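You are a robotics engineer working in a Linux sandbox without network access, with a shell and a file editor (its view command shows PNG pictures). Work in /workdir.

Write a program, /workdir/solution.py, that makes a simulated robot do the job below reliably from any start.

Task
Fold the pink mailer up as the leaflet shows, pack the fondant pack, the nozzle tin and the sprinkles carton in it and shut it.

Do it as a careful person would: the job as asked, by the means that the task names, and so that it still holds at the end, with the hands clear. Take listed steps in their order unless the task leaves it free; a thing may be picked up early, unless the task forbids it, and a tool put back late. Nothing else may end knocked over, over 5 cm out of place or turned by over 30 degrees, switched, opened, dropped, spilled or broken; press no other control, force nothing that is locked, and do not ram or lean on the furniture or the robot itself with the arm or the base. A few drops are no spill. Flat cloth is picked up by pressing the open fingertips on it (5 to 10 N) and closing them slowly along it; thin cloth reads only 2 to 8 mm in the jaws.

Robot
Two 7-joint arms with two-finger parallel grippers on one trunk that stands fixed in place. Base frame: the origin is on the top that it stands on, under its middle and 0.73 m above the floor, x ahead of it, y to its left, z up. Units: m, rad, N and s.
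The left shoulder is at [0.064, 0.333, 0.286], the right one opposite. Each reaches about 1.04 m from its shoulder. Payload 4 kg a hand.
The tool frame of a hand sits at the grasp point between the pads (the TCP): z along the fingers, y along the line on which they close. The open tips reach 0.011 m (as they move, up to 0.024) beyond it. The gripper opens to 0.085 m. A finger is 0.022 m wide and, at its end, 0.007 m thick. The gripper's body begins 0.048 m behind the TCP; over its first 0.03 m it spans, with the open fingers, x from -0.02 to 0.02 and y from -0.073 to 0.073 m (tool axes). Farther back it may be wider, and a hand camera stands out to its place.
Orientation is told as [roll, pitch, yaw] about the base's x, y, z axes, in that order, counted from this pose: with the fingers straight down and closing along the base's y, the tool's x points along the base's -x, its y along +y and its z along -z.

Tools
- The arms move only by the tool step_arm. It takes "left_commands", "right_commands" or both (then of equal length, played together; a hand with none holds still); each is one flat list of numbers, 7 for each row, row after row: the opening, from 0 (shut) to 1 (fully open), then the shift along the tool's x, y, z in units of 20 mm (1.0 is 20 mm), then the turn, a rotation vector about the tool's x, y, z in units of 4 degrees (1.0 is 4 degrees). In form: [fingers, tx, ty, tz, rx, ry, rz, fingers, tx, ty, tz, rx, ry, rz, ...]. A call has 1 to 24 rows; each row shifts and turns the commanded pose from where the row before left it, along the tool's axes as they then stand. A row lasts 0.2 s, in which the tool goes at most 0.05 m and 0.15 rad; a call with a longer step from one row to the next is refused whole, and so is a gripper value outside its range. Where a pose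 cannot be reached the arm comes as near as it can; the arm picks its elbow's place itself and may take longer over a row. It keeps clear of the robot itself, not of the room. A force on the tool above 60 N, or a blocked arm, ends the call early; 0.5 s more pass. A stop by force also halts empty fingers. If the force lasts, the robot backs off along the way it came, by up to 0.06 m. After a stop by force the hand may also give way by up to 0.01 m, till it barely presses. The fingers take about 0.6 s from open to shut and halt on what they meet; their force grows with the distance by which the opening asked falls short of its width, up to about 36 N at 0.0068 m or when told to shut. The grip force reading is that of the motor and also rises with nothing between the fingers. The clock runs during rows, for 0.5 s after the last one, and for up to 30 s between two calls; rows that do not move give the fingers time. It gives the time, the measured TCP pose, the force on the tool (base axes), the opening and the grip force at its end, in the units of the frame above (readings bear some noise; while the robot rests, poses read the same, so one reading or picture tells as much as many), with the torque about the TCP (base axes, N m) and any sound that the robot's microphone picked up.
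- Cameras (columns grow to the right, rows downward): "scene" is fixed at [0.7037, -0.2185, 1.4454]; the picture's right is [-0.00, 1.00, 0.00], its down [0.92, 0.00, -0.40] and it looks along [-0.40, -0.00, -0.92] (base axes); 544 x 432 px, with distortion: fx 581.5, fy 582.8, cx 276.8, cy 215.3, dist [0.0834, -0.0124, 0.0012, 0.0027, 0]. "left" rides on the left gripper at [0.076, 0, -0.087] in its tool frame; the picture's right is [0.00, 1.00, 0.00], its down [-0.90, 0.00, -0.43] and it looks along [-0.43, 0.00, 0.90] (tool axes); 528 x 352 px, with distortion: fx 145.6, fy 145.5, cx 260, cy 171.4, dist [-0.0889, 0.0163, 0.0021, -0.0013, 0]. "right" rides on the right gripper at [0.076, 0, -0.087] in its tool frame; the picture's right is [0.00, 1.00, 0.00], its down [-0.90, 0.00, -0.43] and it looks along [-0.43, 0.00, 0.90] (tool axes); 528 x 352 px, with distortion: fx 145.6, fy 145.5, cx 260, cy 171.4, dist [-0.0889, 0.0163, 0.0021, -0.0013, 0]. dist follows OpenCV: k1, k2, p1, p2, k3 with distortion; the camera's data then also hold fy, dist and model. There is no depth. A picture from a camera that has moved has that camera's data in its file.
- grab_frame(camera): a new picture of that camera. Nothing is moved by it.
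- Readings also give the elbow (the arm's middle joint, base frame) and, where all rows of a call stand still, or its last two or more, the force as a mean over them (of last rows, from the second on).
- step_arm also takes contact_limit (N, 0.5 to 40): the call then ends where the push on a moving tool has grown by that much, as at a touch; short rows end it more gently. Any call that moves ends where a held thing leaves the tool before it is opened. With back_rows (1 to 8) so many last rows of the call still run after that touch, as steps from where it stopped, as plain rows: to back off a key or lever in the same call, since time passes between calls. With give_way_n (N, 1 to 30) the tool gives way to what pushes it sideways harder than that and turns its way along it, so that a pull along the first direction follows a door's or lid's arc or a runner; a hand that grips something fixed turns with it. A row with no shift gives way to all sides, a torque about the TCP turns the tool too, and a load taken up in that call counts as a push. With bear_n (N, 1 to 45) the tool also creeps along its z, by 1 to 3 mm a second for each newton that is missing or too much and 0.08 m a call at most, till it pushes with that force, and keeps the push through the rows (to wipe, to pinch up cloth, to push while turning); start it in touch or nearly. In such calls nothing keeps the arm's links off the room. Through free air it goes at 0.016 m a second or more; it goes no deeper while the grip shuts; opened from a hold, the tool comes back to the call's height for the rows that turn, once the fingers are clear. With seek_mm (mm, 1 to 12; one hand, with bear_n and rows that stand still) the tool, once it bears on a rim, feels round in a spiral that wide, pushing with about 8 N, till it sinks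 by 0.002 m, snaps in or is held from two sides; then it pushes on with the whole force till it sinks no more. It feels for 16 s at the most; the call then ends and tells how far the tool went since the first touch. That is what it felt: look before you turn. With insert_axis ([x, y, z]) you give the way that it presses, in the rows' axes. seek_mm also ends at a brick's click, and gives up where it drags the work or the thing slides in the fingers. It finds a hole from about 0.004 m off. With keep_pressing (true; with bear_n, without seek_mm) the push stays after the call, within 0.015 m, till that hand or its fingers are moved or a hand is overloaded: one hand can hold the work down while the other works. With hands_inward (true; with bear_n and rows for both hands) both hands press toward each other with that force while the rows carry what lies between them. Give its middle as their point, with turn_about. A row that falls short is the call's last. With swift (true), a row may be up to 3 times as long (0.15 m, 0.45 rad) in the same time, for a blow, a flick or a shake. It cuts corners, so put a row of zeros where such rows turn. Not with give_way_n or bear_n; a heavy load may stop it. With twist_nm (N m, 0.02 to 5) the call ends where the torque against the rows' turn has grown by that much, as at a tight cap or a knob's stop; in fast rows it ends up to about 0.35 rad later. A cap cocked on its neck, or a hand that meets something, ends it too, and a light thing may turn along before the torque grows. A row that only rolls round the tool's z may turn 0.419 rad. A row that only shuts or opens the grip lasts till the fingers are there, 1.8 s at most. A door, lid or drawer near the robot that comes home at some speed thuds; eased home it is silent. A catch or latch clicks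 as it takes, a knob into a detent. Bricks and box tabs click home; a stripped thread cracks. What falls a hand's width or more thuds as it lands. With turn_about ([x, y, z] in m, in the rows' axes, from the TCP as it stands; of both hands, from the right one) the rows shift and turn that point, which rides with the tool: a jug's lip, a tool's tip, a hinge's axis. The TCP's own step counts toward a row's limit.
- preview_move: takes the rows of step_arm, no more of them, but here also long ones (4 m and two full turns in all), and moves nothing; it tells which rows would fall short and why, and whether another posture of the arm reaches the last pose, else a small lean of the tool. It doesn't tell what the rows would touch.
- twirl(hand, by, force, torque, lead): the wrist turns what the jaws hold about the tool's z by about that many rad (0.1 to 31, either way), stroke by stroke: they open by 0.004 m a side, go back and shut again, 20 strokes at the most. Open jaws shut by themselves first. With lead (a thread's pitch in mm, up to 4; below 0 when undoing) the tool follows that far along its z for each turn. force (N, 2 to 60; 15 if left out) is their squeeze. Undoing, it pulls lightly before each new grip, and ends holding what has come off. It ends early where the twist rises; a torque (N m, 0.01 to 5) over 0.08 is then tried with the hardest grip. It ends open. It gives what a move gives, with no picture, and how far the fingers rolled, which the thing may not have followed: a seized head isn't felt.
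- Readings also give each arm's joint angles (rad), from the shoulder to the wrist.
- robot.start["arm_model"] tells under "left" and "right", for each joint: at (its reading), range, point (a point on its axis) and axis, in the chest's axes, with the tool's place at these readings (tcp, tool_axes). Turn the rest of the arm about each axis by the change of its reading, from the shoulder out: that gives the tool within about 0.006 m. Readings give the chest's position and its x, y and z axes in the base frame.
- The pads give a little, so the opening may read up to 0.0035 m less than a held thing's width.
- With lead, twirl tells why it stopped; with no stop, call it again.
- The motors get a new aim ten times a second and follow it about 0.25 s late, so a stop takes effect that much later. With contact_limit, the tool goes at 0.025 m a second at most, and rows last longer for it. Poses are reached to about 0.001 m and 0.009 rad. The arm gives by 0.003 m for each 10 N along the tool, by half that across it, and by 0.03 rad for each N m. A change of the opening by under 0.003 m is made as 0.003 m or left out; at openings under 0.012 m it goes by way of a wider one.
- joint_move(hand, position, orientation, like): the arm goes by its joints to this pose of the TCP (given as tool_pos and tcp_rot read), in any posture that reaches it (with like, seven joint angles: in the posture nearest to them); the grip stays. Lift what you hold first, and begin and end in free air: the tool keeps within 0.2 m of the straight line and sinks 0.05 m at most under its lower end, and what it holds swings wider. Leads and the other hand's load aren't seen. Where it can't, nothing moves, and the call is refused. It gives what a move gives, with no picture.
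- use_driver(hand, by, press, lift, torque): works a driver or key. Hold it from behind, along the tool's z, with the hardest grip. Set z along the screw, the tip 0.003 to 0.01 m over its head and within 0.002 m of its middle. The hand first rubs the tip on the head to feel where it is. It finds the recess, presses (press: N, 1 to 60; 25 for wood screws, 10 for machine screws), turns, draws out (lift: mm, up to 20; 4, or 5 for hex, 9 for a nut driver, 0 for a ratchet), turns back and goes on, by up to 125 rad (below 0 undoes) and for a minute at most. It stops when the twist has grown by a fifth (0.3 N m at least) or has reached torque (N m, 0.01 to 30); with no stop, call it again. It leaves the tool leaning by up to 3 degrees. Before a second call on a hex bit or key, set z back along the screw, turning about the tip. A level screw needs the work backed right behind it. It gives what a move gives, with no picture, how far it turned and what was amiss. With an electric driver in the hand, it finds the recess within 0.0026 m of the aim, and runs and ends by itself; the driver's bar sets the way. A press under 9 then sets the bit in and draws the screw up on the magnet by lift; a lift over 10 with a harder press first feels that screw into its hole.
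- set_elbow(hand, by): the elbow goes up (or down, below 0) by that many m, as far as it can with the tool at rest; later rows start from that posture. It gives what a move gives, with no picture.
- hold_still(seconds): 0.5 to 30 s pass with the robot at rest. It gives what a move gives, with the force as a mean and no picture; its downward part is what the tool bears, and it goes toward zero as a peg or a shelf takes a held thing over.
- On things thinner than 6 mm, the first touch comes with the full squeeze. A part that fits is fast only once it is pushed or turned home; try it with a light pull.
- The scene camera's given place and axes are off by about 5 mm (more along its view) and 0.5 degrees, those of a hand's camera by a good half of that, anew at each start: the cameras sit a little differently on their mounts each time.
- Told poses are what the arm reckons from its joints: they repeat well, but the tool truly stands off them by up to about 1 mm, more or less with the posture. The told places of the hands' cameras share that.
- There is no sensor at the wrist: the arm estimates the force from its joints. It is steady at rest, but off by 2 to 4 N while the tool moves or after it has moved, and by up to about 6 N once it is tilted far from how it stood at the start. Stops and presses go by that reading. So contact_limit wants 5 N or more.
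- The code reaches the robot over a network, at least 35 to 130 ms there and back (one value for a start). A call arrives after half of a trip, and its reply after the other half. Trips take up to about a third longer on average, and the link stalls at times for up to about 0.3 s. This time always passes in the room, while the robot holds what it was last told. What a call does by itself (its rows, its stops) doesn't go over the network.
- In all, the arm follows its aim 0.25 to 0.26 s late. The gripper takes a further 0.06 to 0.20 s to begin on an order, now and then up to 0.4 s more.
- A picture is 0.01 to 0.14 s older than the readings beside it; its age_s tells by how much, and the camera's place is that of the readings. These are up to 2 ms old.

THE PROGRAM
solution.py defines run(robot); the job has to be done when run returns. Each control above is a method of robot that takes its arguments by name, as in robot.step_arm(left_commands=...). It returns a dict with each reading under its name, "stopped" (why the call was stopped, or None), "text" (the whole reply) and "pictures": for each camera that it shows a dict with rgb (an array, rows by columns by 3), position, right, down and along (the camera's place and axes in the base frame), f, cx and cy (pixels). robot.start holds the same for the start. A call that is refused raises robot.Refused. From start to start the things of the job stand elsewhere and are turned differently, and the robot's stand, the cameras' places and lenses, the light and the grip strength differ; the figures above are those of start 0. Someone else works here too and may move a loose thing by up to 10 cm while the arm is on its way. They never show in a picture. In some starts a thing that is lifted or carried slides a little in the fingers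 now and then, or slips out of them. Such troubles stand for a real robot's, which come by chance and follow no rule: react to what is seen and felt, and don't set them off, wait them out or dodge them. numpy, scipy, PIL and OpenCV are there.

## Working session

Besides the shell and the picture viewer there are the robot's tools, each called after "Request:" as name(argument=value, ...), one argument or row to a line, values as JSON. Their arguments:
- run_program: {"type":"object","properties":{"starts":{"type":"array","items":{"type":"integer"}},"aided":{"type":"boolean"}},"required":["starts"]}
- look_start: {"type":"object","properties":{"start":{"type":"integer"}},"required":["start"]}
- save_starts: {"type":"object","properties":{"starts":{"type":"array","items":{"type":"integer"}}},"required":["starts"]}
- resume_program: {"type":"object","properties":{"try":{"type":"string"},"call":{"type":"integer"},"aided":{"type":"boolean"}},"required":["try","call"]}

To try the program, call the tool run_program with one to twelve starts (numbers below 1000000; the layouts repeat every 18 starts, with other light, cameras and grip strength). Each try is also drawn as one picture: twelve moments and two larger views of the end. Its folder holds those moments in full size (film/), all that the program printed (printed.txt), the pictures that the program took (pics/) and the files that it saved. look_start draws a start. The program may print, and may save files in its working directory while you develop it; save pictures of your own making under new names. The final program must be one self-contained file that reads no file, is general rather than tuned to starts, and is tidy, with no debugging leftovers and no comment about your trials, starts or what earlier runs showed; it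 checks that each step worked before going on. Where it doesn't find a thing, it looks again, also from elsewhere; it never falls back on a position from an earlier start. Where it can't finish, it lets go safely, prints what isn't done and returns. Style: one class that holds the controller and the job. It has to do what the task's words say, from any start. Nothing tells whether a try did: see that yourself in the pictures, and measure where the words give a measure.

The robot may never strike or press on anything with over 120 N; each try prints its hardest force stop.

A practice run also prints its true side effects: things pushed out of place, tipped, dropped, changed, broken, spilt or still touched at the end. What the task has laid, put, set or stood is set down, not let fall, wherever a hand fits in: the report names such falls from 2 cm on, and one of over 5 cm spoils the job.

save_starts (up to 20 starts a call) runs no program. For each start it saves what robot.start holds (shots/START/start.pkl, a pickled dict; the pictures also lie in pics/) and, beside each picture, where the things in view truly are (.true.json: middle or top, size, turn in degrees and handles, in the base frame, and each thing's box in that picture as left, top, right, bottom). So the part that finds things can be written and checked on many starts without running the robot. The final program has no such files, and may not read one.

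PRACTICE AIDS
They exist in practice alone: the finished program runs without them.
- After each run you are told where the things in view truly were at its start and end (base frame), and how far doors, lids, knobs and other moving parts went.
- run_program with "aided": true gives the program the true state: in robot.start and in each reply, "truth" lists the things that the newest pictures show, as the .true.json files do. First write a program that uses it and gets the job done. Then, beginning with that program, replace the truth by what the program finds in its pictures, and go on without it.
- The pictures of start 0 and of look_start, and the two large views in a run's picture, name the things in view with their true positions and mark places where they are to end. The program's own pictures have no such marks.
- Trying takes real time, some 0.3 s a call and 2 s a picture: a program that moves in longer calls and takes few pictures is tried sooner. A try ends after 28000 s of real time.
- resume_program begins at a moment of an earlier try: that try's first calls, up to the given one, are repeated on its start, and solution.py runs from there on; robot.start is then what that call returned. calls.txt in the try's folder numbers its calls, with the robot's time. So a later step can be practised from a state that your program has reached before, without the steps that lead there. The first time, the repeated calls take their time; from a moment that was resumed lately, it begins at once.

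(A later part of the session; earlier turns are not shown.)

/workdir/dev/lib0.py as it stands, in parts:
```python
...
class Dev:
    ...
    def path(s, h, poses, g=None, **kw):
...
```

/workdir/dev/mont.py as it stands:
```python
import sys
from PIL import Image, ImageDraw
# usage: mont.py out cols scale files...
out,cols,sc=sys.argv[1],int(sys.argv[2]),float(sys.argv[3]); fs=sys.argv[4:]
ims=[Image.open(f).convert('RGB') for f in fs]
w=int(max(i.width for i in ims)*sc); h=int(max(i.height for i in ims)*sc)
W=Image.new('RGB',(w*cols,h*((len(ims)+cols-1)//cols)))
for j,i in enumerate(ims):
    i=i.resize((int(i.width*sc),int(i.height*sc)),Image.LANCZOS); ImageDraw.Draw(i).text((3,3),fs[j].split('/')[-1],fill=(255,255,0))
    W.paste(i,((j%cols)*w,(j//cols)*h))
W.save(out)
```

View /workdir/v/m.png

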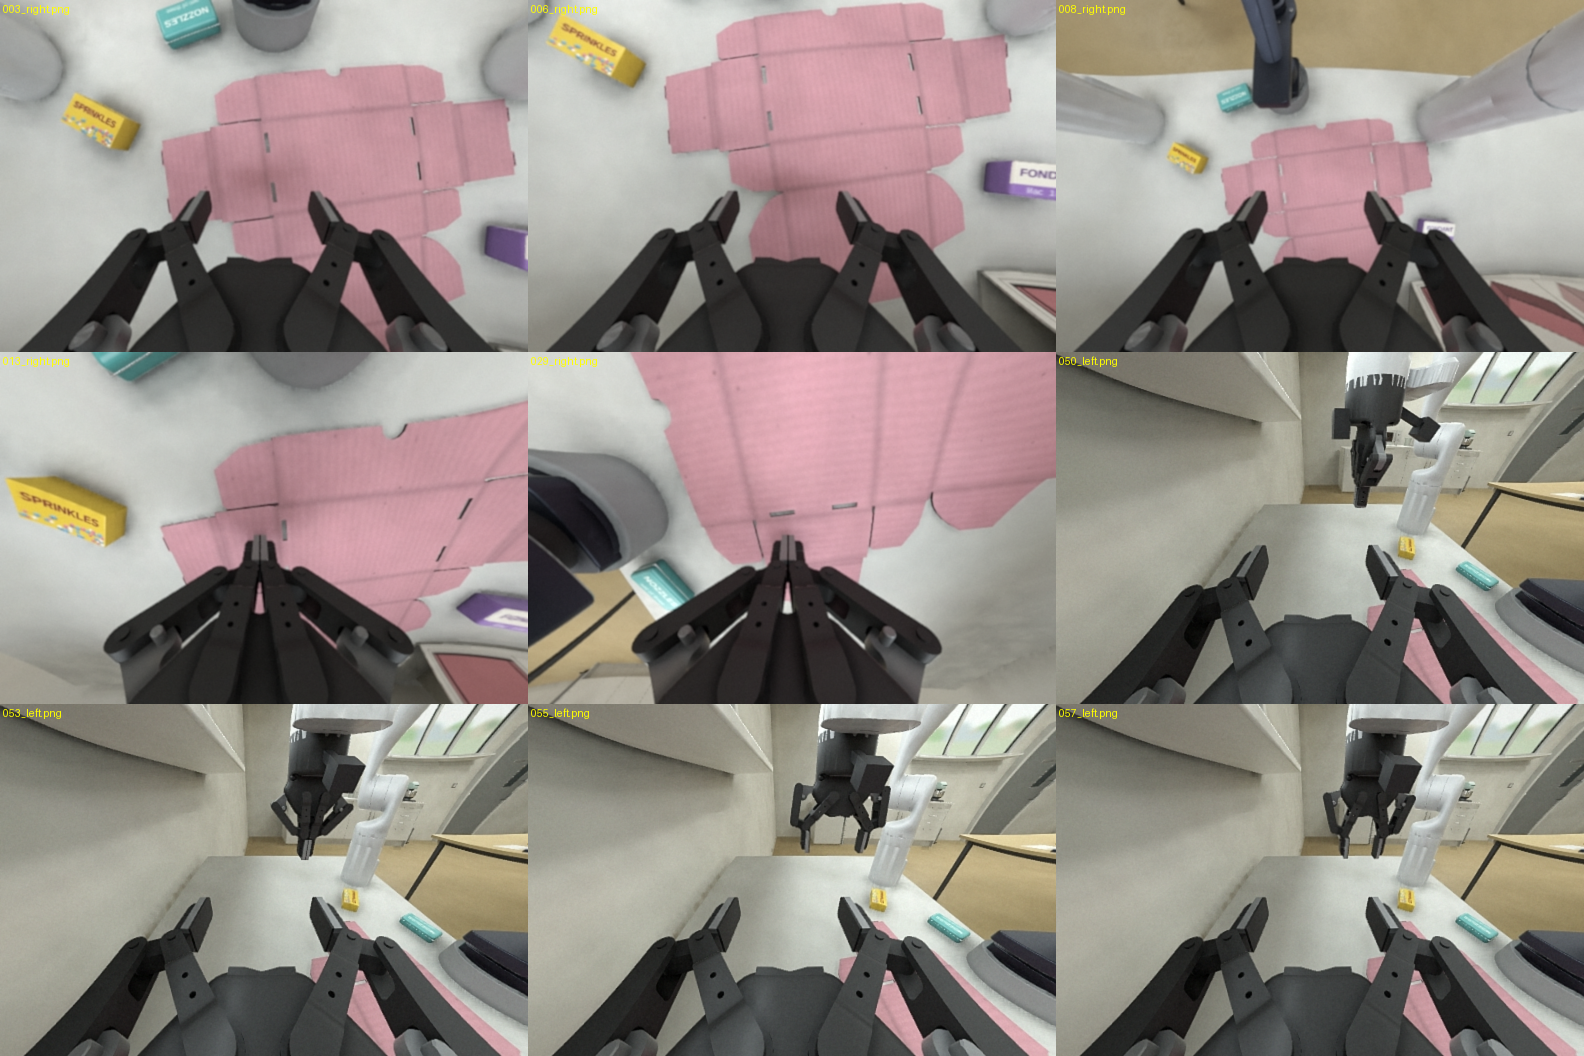

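```bash
cd /workdir; cat geo.py; cat runs/014_start6/pics/050_left.json; python3 dev/mont.py v/m.png 3 1 $(for i in 0 1 2 3 4 5 6 7 8; do echo shots/$i/pics/000_scene.png; done); python3 dev/mont.py v/m2.png 3 1 $(for i in 9 10 11 12 13 14 15 16 17; do echo shots/$i/pics/000_scene.png; done)
```

```text
import json,pickle,numpy as np,collections
D=collections.defaultdict(lambda: collections.defaultdict(list))
for i in range(18):
    T={}
    for c in ['scene','left','right']:
        for t in json.load(open(f'shots/{i}/pics/000_{c}.true.json'))['things']: T[t['name']]=t
    m=T['pink mailer']; c=np.array(m['centre']); 
    # refine yaw from pivots
    a=np.radians(m['yaw'])
    R=np.array([[np.cos(a),-np.sin(a),0],[np.sin(a),np.cos(a),0],[0,0,1]])
    c[2]=0
    for n,t in T.items():
        if n.startswith('pink'):
            for k in ['centre','pivot','top']:
                if k in t: D[n][k].append(R.T@(np.array(t[k])-c))
            if 'axis' in t: D[n]['axis'].append(R.T@np.array(t['axis'])/1000)
            if 'handles' in t: D[n]['handle'].append(R.T@(np.array(t['handles'][0])-c))
            if 'shut_open' in t: D[n]['so'].append(np.array(t['shut_open']+[t['now']])/1000)
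for n in sorted(D):
    print(n,len(D[n].get('centre',[])),' '.join(f"{k}={np.round(np.mean(v,0)*1000,1)}" for k,v in D[n].items()))
print(set(T))
{"position": [0.3994, 0.0991, 0.2837], "right": [-1.0, 0.0004, -0.0044], "down": [0.004, 0.5193, -0.8545], "along": [0.0019, -0.8545, -0.5193], "f": 145.6, "cx": 260.0, "cy": 171.4, "fy": 145.5, "dist": [-0.0889, 0.0163, 0.0021, -0.0013, 0], "model": "radial", "age_s": 0.085}
```

View /workdir/v/m.png

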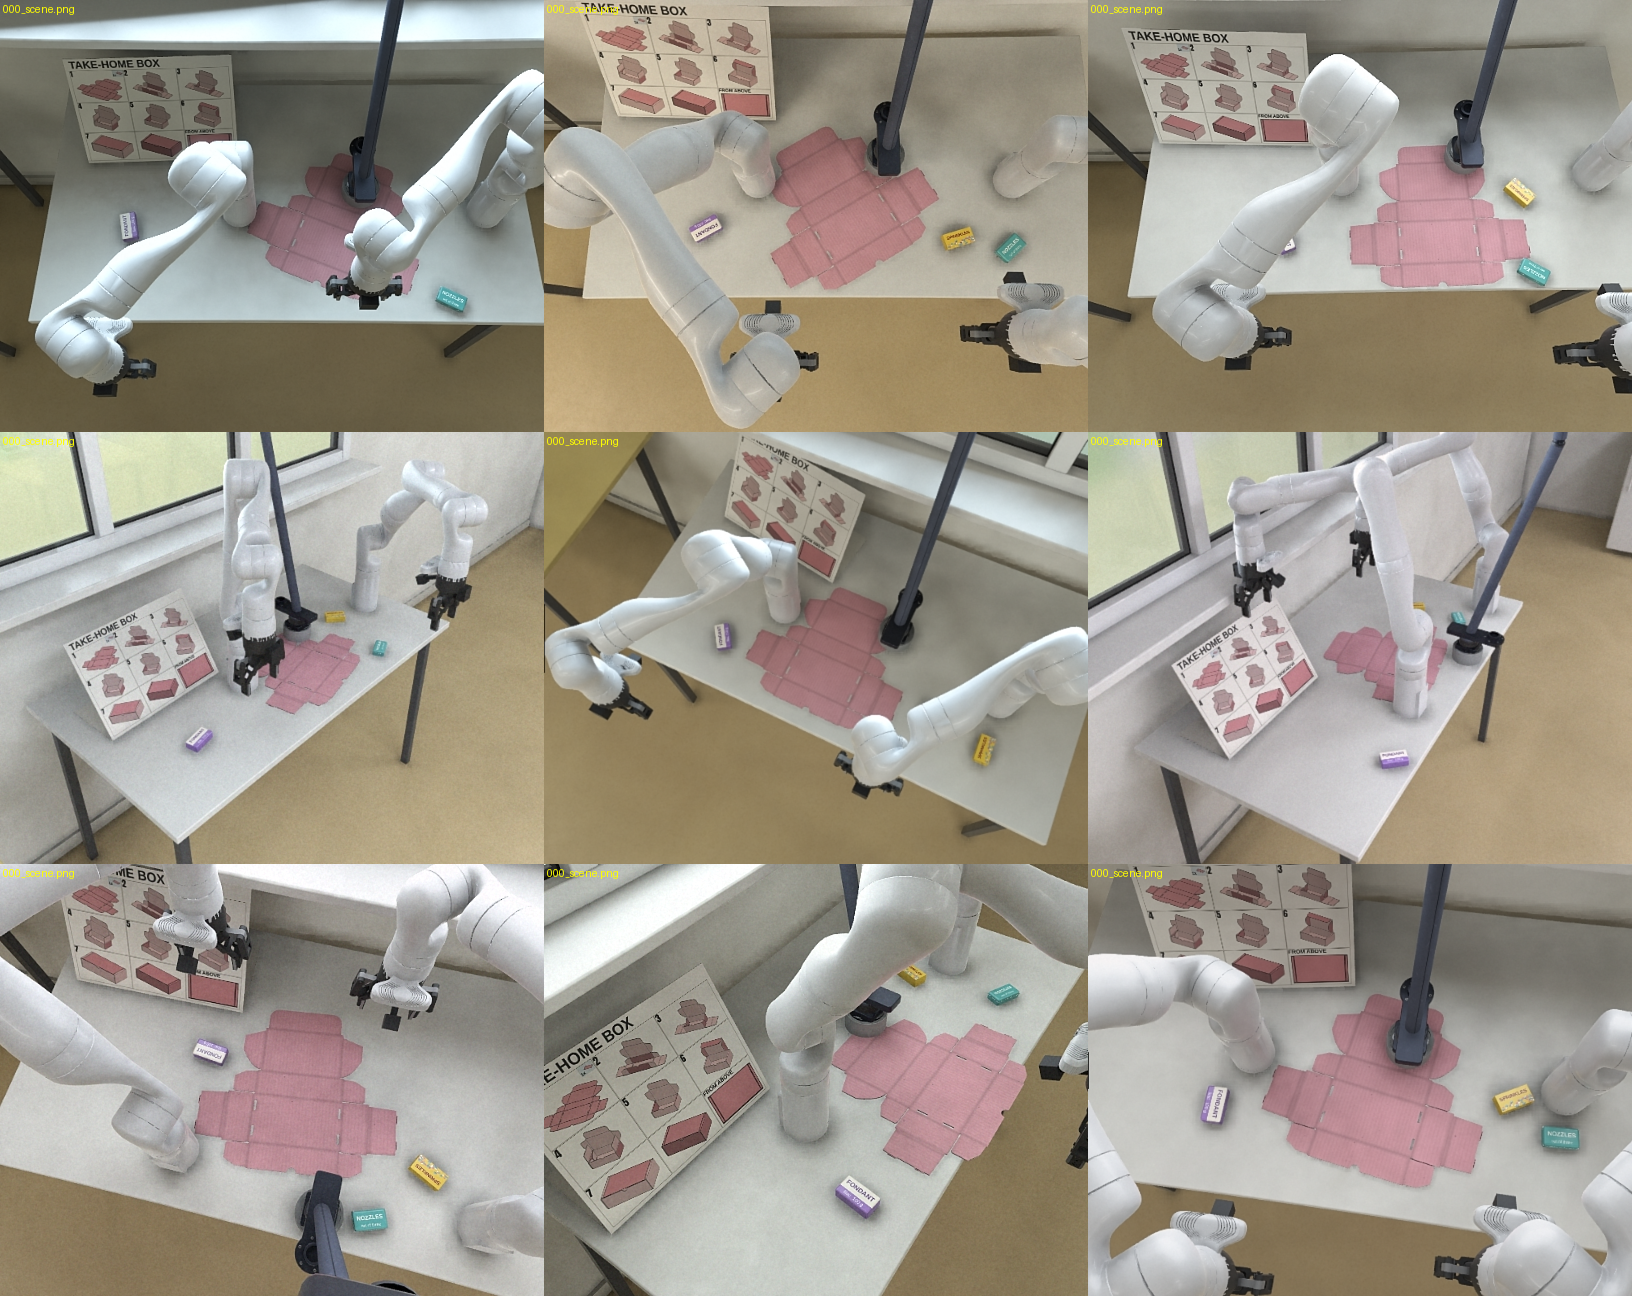

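View /workdir/v/m2.png

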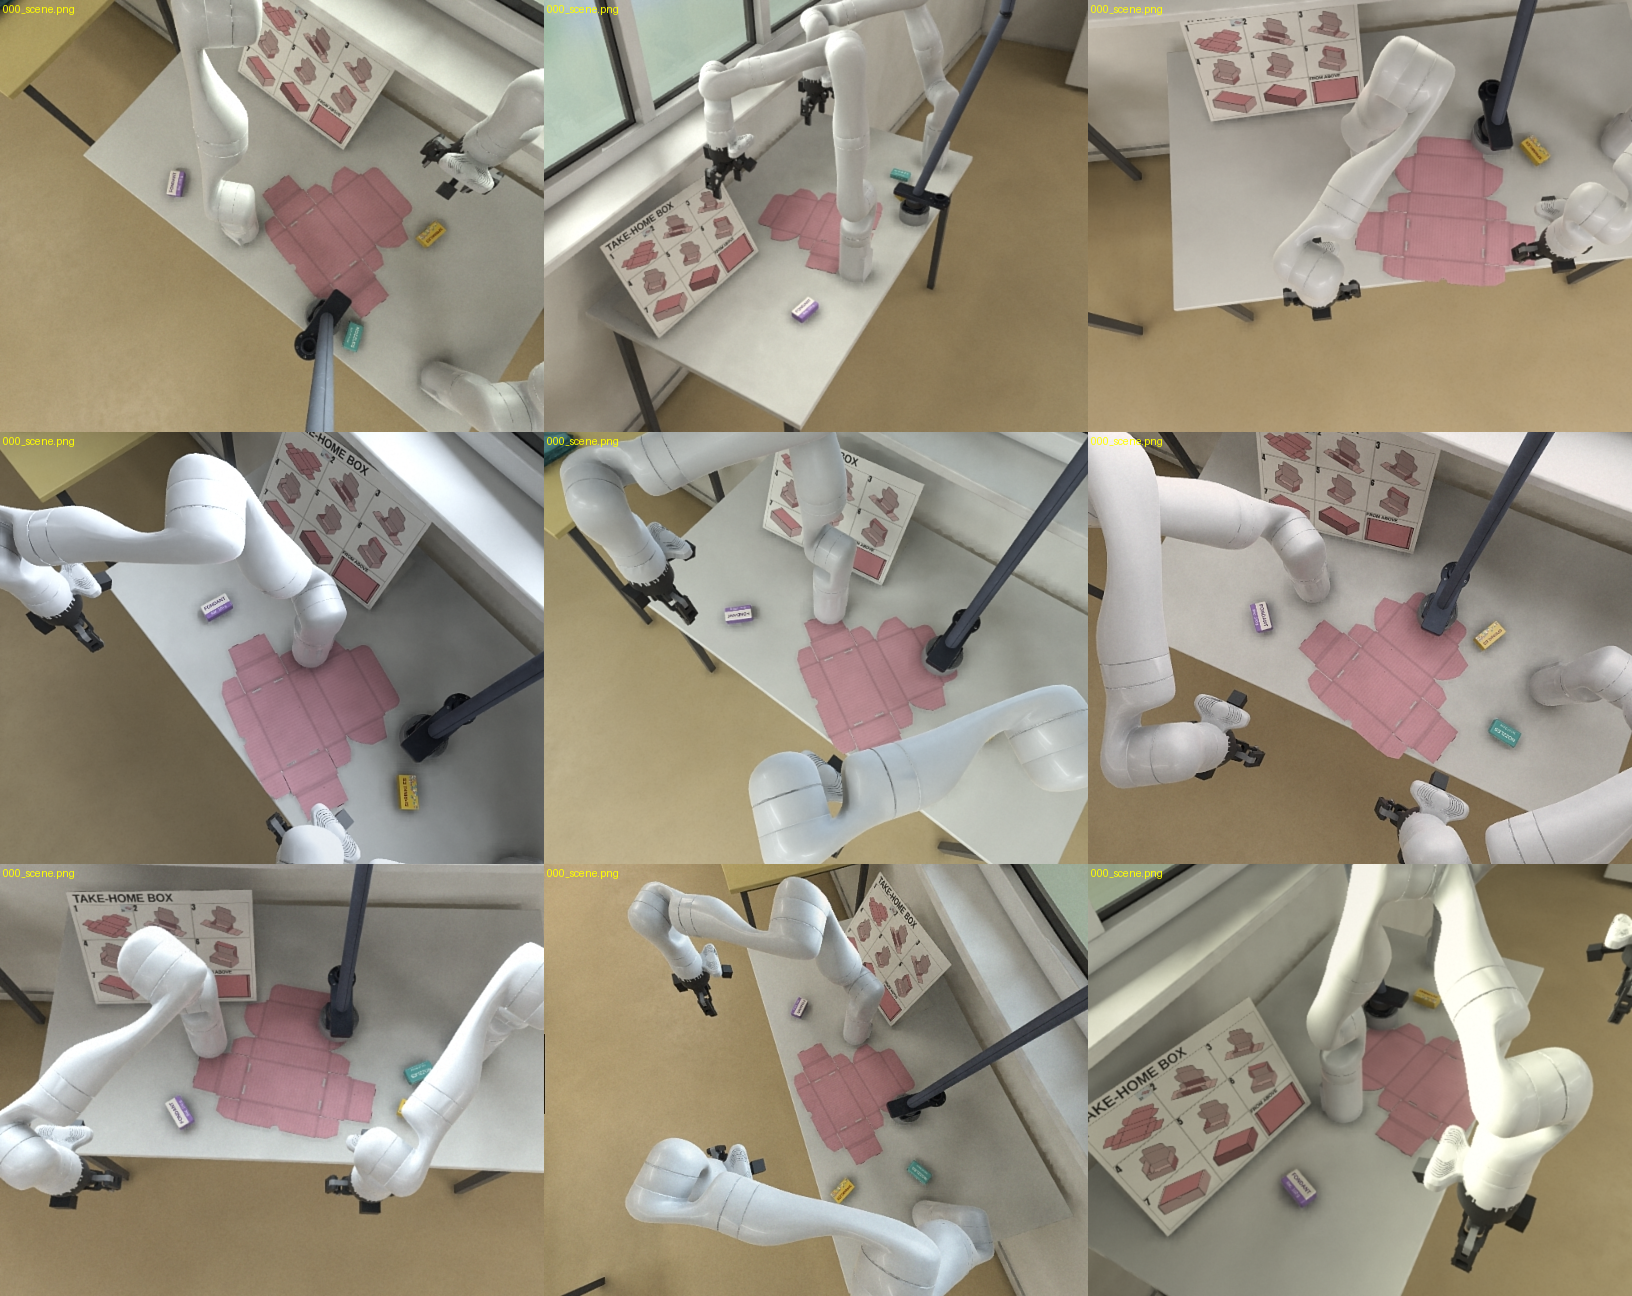

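```bash
cd /workdir; cat > dev/cam.py <<'EOF'
import json, numpy as np, cv2
class Cam:
    def __init__(s, d):
        s.p=np.array(d['position'],float); R=np.array([d['right'],d['down'],d['along']],float)
        U,_,V=np.linalg.svd(R); s.R=U@V
        s.K=np.array([[d['f'],0,d['cx']],[0,d.get('fy',d['f']),d['cy']],[0,0,1.]]); s.d=np.array(d.get('dist',[0]*5),float)
    def proj(s,P):
        Q=(np.asarray(P,float)-s.p)@s.R.T; z=Q[...,2]; x=Q[...,0]/z; y=Q[...,1]/z; r=x*x+y*y; k1,k2,p1,p2,k3=s.d
        g=1+r*(k1+r*(k2+r*k3)); u=x*g+2*p1*x*y+p2*(r+2*x*x); v=y*g+p1*(r+2*y*y)+2*p2*x*y
        o=np.stack([s.K[0,0]*u+s.K[0,2],s.K[1,1]*v+s.K[1,2]],-1); o[(z<=0)|(r>(9 if s.K[0,0]<200 else 1))]=-1e4
        return o
    def ray(s,px):
        q=cv2.undistortPointsIter(np.array(px,float).reshape(-1,1,2),s.K,s.d,None,None,(3,50,1e-9)).reshape(-1,2)
        return np.c_[q,np.ones(len(q))]@s.R
    def hit(s,px,axis=2,val=0.):
        r=s.ray(px); return s.p+r*((val-s.p[axis])/r[:,axis])[:,None]
def load(base): return Cam(json.load(open(base+'.json'))), cv2.imread(base+'.png')
def ortho(cam,im,x0,x1,y0,y1,res,z=0.):
    X,Y=np.meshgrid(np.arange(x1,x0,-res),np.arange(y1,y0,-res),indexing='ij')
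    m=cam.proj(np.stack([X,Y,np.full_like(X,z)],-1)).astype(np.float32)
    return cv2.remap(im,m[...,0],m[...,1],cv2.INTER_LINEAR)
EOF
cat > /tmp/a.py <<'EOF'
import sys; sys.path.insert(0,'/workdir/dev')
from cam import *
T=[]
for i in range(18):
    c,im=load(f'/workdir/shots/{i}/pics/000_scene')
    o=ortho(c,im,-.15,.65,-.8,.8,.003)
    for x in (0,.3,.35,.4,.5,.6):
        r=int((.65-x)/.003); o[r,::4]=(0,0,255) if x in(.35,) else (255,0,0)
    for y in (-.6,-.3,0,.3,.6): o[::4,int((.8-y)/.003)]=(255,0,0)
    cv2.putText(o,str(i),(5,20),0,.7,(0,255,255),2); T.append(o)
W=np.vstack([np.hstack(T[i:i+3]) for i in range(0,18,3)]); cv2.imwrite('/workdir/v/m.png',W)
c,im=load('/workdir/runs/014_start6/pics/050_left')
print('table/wall',c.hit([[205,153],[130,262],[90,320]]))
cv2.imwrite('/workdir/v/m2.png',cv2.resize(im,None,fx=2,fy=2))
EOF
python3 /tmp/a.py
```

```text
table/wall [[ 0.66664782 -0.5419734   0.        ]
 [ 0.65352978 -0.03093758  0.        ]
 [ 0.65004803  0.04924843  0.        ]]
```

View /workdir/v/m.png

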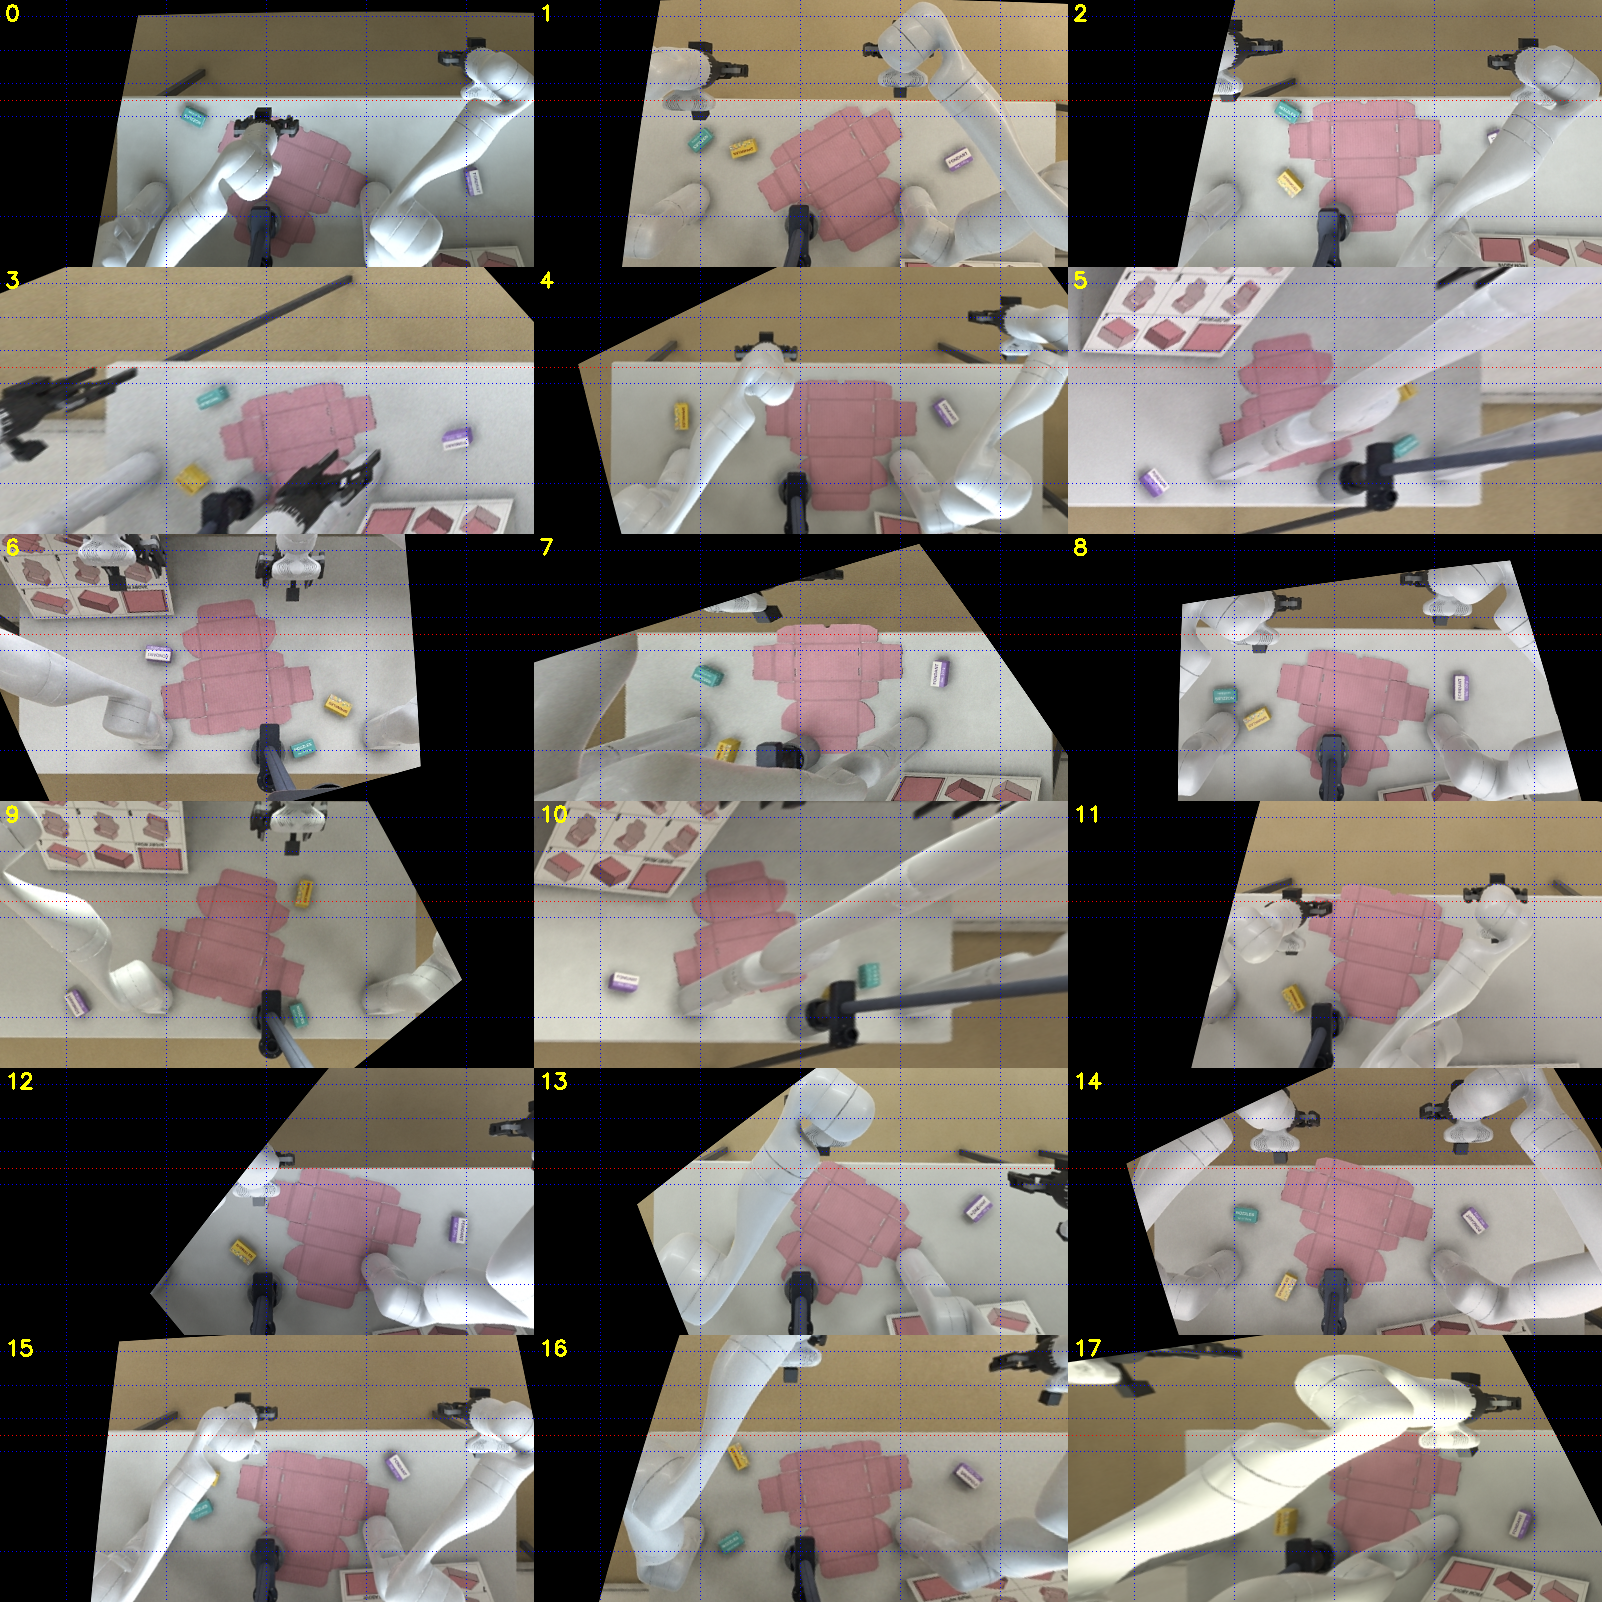

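View /workdir/v/m2.png

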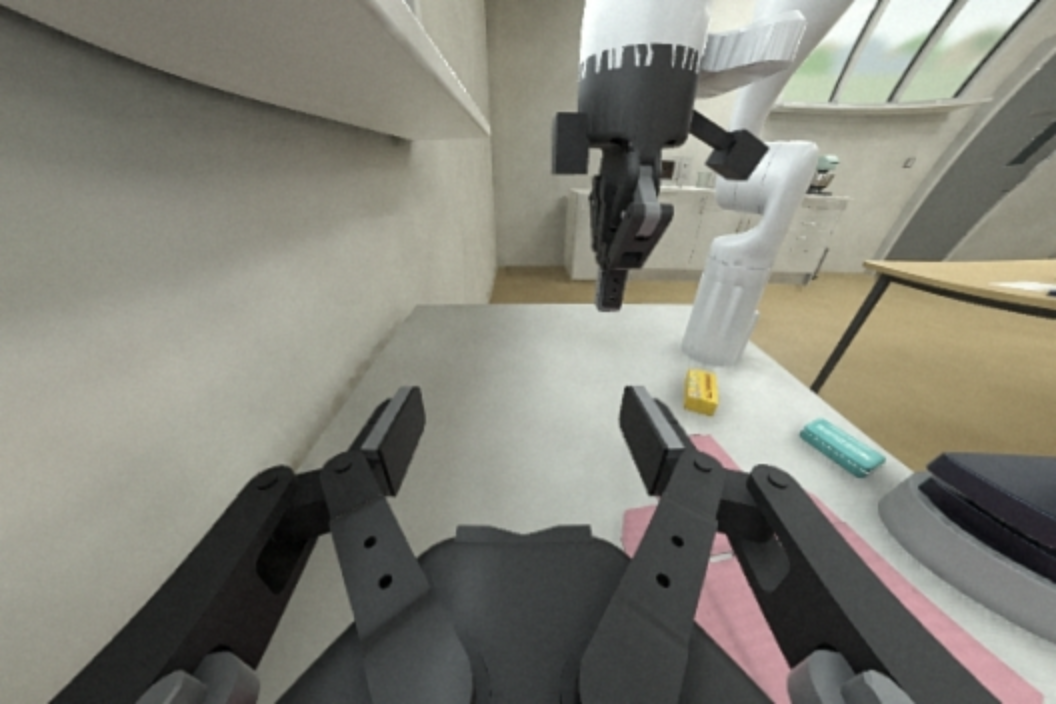

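```bash
cd /workdir; cat > /tmp/a.py <<'EOF'
import sys; sys.path.insert(0,'/workdir/dev')
from cam import *
np.set_printoptions(precision=4,suppress=True)
c,im=load('/workdir/runs/014_start6/pics/050_left')
J=c.hit(np.array([[412,140],[200,85],[0,24]])/2,0,.655); print('junction',J)
print('nose',c.hit(np.array([[488,137],[365,0]])/2,2,J[:,2].mean()))
print('nose top',c.hit(np.array([[489,125],[405,0]])/2,0,.49))
# hand profile; right TCP (0.3235,-0.1352,0.1996)
T=[]
for n in ('050','053','055','057'):
    c,im=load(f'/workdir/runs/014_start6/pics/{n}_left')
    Z,X=np.meshgrid(np.arange(.22,-.04,-.0004),np.arange(-.09,.12,.0004),indexing='ij')
    P=np.stack([.3233-X,np.full_like(X,-.1352),.1996+Z],-1); m=c.proj(P).astype(np.float32)
    o=cv2.remap(im,m[...,0],m[...,1],cv2.INTER_CUBIC)
    for z in np.arange(-.02,.22,.02): o[int((.22-z)/.0004),::3]=(0,0,255); cv2.putText(o,f'{z*1000:.0f}',(0,int((.22-z)/.0004)),0,.4,(0,255,255))
    for x in np.arange(-.08,.12,.02): o[::3,int((x+.09)/.0004)]=(0,0,255); cv2.putText(o,f'{x*1000:.0f}',(int((x+.09)/.0004),640),0,.4,(0,255,255))
    T.append(o)
cv2.imwrite('/workdir/v/m.png',np.hstack(T[:3]))
EOF
python3 /tmp/a.py; python3 - <<'EOF'
import pickle
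s=pickle.load(open('/workdir/shots/6/start.pkl','rb'))
print(s['arm_model']['right']); print([k for k in s])
EOF
```

```text
junction [[ 0.655  -0.7108  0.3588]
 [ 0.655  -0.1846  0.3563]
 [ 0.655  -0.1006  0.3496]]
nose [[ 0.4685 -0.6558  0.3549]
 [ 0.4668 -0.0759  0.3549]]
nose top [[ 0.49   -0.9404  0.4134]
 [ 0.49   -0.2195  0.4125]]
{'at': [0.70372, 0.35011, -0.0761, 1.5968, 0.02793, 1.19695, 2.3555], 'range': [[-3.05433, 3.05433], [-2.19911, 2.19911], [-3.05433, 3.05433], [0.03491, 2.53073], [-3.05433, 3.05433], [-2.04204, 2.04204], [-3.05433, 3.05433]], 'point': [[0.06, -0.33, -0.1283], [0.0635, -0.3341, 0.0], [0.1226, -0.2923, 0.1977], [0.1732, -0.241, 0.3954], [0.3058, -0.0993, 0.3193], [0.3754, -0.0295, 0.2805], [0.3751, -0.0295, 0.113]], 'axis': [[0.0, 0.0, 1.0], [-0.6471, 0.7624, 0.0], [-0.2615, -0.2219, -0.9394], [-0.6997, 0.714, 0.0261], [-0.6579, -0.6581, 0.3662], [-0.7072, 0.707, 0.0001], [0.0008, 0.0007, 1.0]], 'slides': [False, False, False, False, False, False, False], 'tcp': [0.375, -0.0296, -0.029], 'tool_axes': [[-1.0, 0.0005, 0.0008], [0.0005, 1.0, -0.0007], [-0.0008, -0.0007, -1.0]]}
['stopped', 'text', 'time', 'left_tool_pos', 'left_tcp_rot', 'left_ft_force', 'left_wrist_torque', 'left_opening', 'left_gripper_force', 'left_joint angles', 'left_elbow', 'right_tool_pos', 'right_tcp_rot', 'right_ft_force', 'right_wrist_torque', 'right_opening', 'right_gripper_force', 'right_joint angles', 'right_elbow', 'chest position', 'chest axes', 'pictures', 'arm_model']
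```

View /workdir/v/m.png

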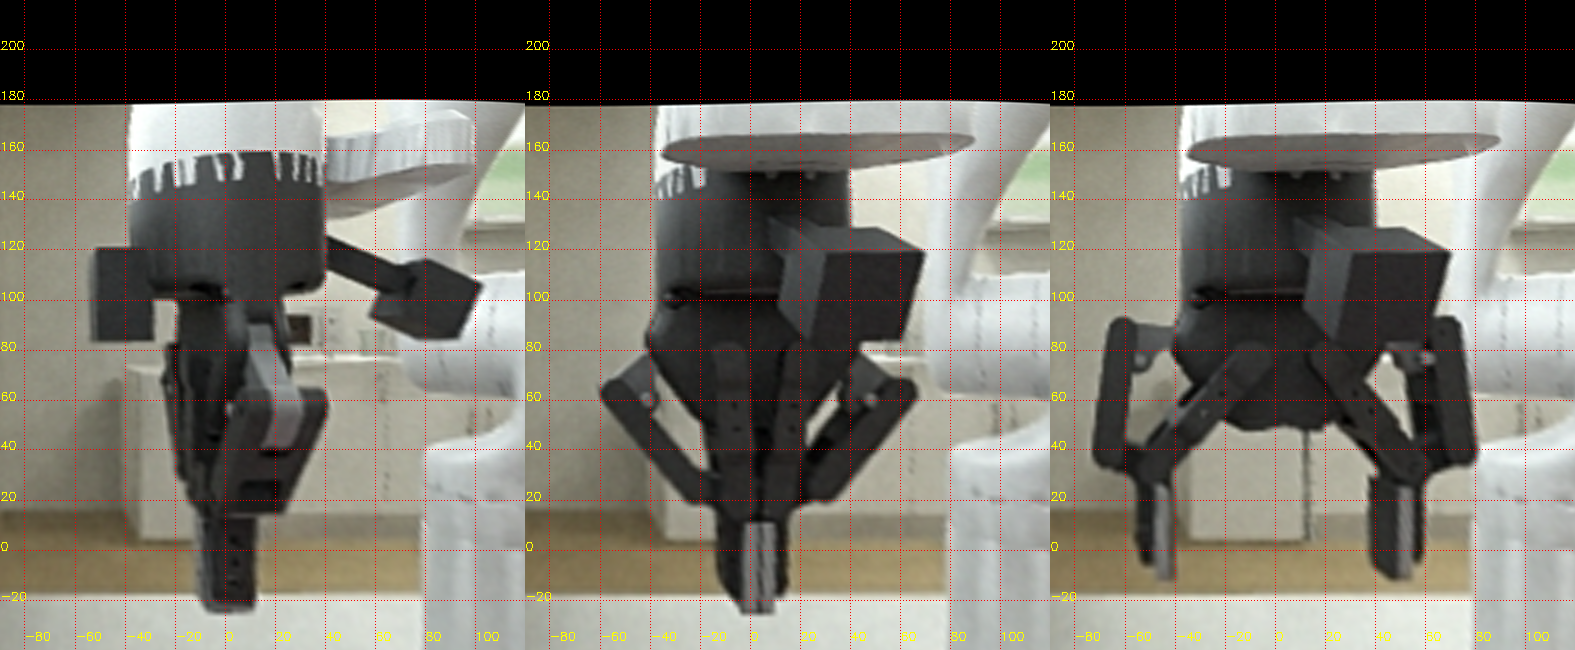

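```bash
cd /workdir
python3 geo.py; cat dev/e6.py dev/e7.py; python3 -c "
import json
for t in json.load(open('shots/8/pics/000_scene.true.json'))['things'][:4]: print(t)"
```

```text
pink mailer 18 centre=[0. 0. 2.]
pink mailer back wall 8 centre=[ 0.1 85.5  2. ] pivot=[-0.2 56.3  2. ] axis=[ 1. -0.  0.] so=[90.  0.  0.]
pink mailer front wall 14 centre=[ -0.2 -85.2   2. ] pivot=[  0.  -56.5   2. ] axis=[-1.  0.  0.] so=[90.  0.  0.]
pink mailer inside 0 top=[0.1 4.  3. ]
pink mailer left back ear 5 centre=[-124.4   84.5    2. ] pivot=[-99.4  86.2   2. ] axis=[0. 1. 0.] handle=[-144.3   80.4    2. ] so=[90.  0.  0.]
pink mailer left front ear 14 centre=[-125.  -84.    2.] pivot=[-100.   -86.1    2. ] axis=[0. 1. 0.] handle=[-144.3  -80.1    2. ] so=[90.  0.  0.]
pink mailer left inner wall 11 centre=[-1.964e+02  1.000e-01  2.000e+00] pivot=[-1.682e+02  1.000e-01  2.000e+00] axis=[0. 1. 0.] handle=[-217.3    0.3    2. ] so=[90.  0.  0.]
pink mailer left lid wing 4 centre=[-113.  170.    2.] pivot=[-92. 168.   2.] axis=[0. 1. 0.] handle=[-133.  182.    2.] so=[90.  0.  0.]
pink mailer left outer wall 7 centre=[-132.4    0.3    2. ] pivot=[-1.03e+02  1.00e-01  2.00e+00] axis=[0. 1. 0.] so=[90.  0.  0.]
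pink mailer left wall top 10 centre=[-164.6    0.3    2. ] pivot=[-161.3    0.2    2. ] axis=[0. 1. 0.] so=[90.  0.  0.]
pink mailer lid 4 centre=[ -0.2 169.6   2. ] pivot=[  0.2 114.3   2. ] axis=[ 1. -0.  0.] so=[90.  0.  0.]
pink mailer right back ear 13 centre=[124.9  83.9   2. ] pivot=[100.1  86.    2. ] axis=[-0. -1.  0.] handle=[144.6  79.9   2. ] so=[90.  0.  0.]
pink mailer right front ear 15 centre=[124.7 -84.3   2. ] pivot=[ 99.9 -86.3   2. ] axis=[-0. -1.  0.] handle=[144.3 -80.4   2. ] so=[90.  0.  0.]
pink mailer right inner wall 14 centre=[196.6  -0.4   2. ] pivot=[168.1  -0.5   2. ] axis=[-0. -1.  0.] handle=[217.4  -0.6   2. ] so=[90.  0.  0.]
pink mailer right lid wing 6 centre=[113.4 170.3   2. ] pivot=[ 92.1 167.3   2. ] axis=[-0. -1.  0.] handle=[133.2 181.9   2. ] so=[90.  0.  0.]
pink mailer right outer wall 14 centre=[132.5  -0.3   2. ] pivot=[103.3  -0.3   2. ] axis=[-0. -1.  0.] so=[90.  0.  0.]
pink mailer right wall top 14 centre=[164.9  -0.4   2. ] pivot=[161.2  -0.4   2. ] axis=[-0. -1.  0.] so=[90.  0.  0.]
pink mailer tuck flap 4 centre=[  0.3 249.6   2. ] pivot=[1.00e-01 2.24e+02 2.00e+00] axis=[ 1. -0.  0.] handle=[2.000e-01 2.671e+02 2.000e+00] so=[90.  0.  0.]
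{'pink mailer right wall top', 'pink mailer inside', 'pink mailer right back ear', 'pink mailer right outer wall', 'sprinkles carton', 'fondant pack', 'pink mailer right inner wall', 'pink mailer left inner wall', 'pink mailer left front ear', 'pink mailer front wall', 'pink mailer right front ear', 'pink mailer'}
def run(robot):
    d = Dev(robot)
    c, B = d.box()
    W = lambda u, v, z: c + B @ np.array([u, v, z])
    at = lambda p, R, o: (p - R @ np.array(o), R)
    Rh = frame(B @ [-.5, .0, -1], B @ [0, -1, 0]); oh = (.011, 0, .011)
    U = -.025; L = .0575
    V = [(frame(B @ [0, .06, -1], B @ [0, 1, 0]), (0, -.0425, .011), 1, .011), (frame(B @ [0, .3, -1], B @ [1, 0, 0]), (.011, 0, .024), 0, .011), (frame(B @ [0, .0, -1], B @ [0, 1, 0]), (0, .007, .024), 0, .012)]
    first = True
    for Rl, ol, g, e in V:
        zt = -.003 + (.0065 if g == 0 and ol[0] else 0)
        d.go(right=(*at(W(U, -.122, .06), Rl, ol), g), **({'left': (*at(W(.05, .0, .06), Rh, oh), 1)} if first else {}))
        if g == 0 and ol[0]: Rl = frame(B @ [0, 0, -1], B @ [1, 0, 0]); zt = -.003
        d.go(right=at(W(U, -.122, .004), Rl, ol), **({'left': at(W(.05, .0, .006), Rh, oh)} if first else {})); first = False
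        rep = d.go(left=at(W(.05, .0, -.014), Rh, oh), right=at(W(U, -.122, zt), Rl, ol), v=.004); d.st('hold'); print(extra(rep))
        def arc(a, e): return at(W(U, -.0565 - (L - e) * np.cos(a), -.002 + L * np.sin(a) - e * np.sin(a) * .5), Rl, ol)
        d.go(right=arc(0, e), v=.004); d.st('push')
        ok = True
        for a0 in range(0, 48, 8):
            rep = d.path('right', [arc(np.radians(a), e) for a in np.linspace(a0, a0 + 8, 3)[1:]]); d.st(f'arc {a0+8}')
            if rep['right_ft_force'][0] < 3: ok = False; break
            if a0 in (8, 24, 40): d.ang('', 'right')
        d.go(right=arc(np.radians(48), -.02)); d.st('off')
        d.ang('off', 'right')
        if ok: break
def run(robot):
    d = Dev(robot); d.ang('start')
    c, B = d.box()
    W = lambda u, v, z: c + B @ np.array([u, v, z])
    at = lambda p, R, o: (p - R @ np.array(o), R)
    Rh = frame(B @ [-.5, .0, -1], B @ [0, -1, 0]); oh = (.011, 0, .024)
    U = -.025; L = .0575
    Rl, ol = frame(B @ [0, .3, -1], B @ [0, 1, 0]), (0, -.0425, .011)
    d.go(left=(d.cmd['left'][0] + [0, 0, .03], Rh))
    d.go(left=(*at(W(.03, .03, .03), Rh, oh), 0))
    d.go(left=at(W(.03, .03, -.001), Rh, oh), v=.01); press(d, 'left', 30); d.st('hold')
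    def arc(a):
        a = np.radians(a); r = .043
        return at(W(U, -.0565 - r * np.cos(a) - .0015 * np.sin(a), .0015 + r * np.sin(a) - .0015 * np.cos(a)), Rl, ol)
    d.go(right=at(W(U, -.125, .03), Rl, ol)); d.go(right=at(W(U, -.12, .004), Rl, ol))
    a0 = 5
    for a1, wait in ((70, 0), (90, 0), (90, 5), (110, 0), (125, 0), (150, 0)):
        rep = d.path('right', [arc(a) for a in np.linspace(a0, a1, int((a1 - a0) / 10) + 2)]); d.st(f'to {a1}'); print(extra(rep))
        if wait: d.take(robot.hold_still(seconds=wait)); d.st('waited')
        d.ang('', 'right')
        a0 = max(10, a1 - 65)
        d.path('right', [arc(a) for a in np.linspace(a1, a0, 5)])
        d.ang('   back', 'right')
    d.take(robot.hold_still(seconds=5)); d.ang('later', 'right')
{'name': 'pink mailer', 'centre': [0.166, -0.06, 0.002], 'size': [0.206, 0.113, 0.003], 'yaw': 81.0, 'tilt': 0, 'foot_top_z': [0.0, 0.003], 'box': [227, 215, 339, 294]}
{'name': 'fondant pack', 'centre': [0.187, -0.383, 0.012], 'size': [0.075, 0.042, 0.024], 'yaw': 0.0, 'tilt': 0, 'foot_top_z': [0.0, 0.024], 'box': [112, 222, 142, 261]}
{'name': 'pink mailer inside', 'top': [0.162, -0.059, 0.003], 'size': [0.162, 0.086], 'yaw': 81.0}
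{'name': 'nozzle tin', 'centre': [0.157, 0.322, 0.011], 'size': [0.07, 0.04, 0.022], 'yaw': 93.0, 'tilt': 0, 'foot_top_z': [0.0, 0.022], 'box': [453, 262, 492, 286]}
```

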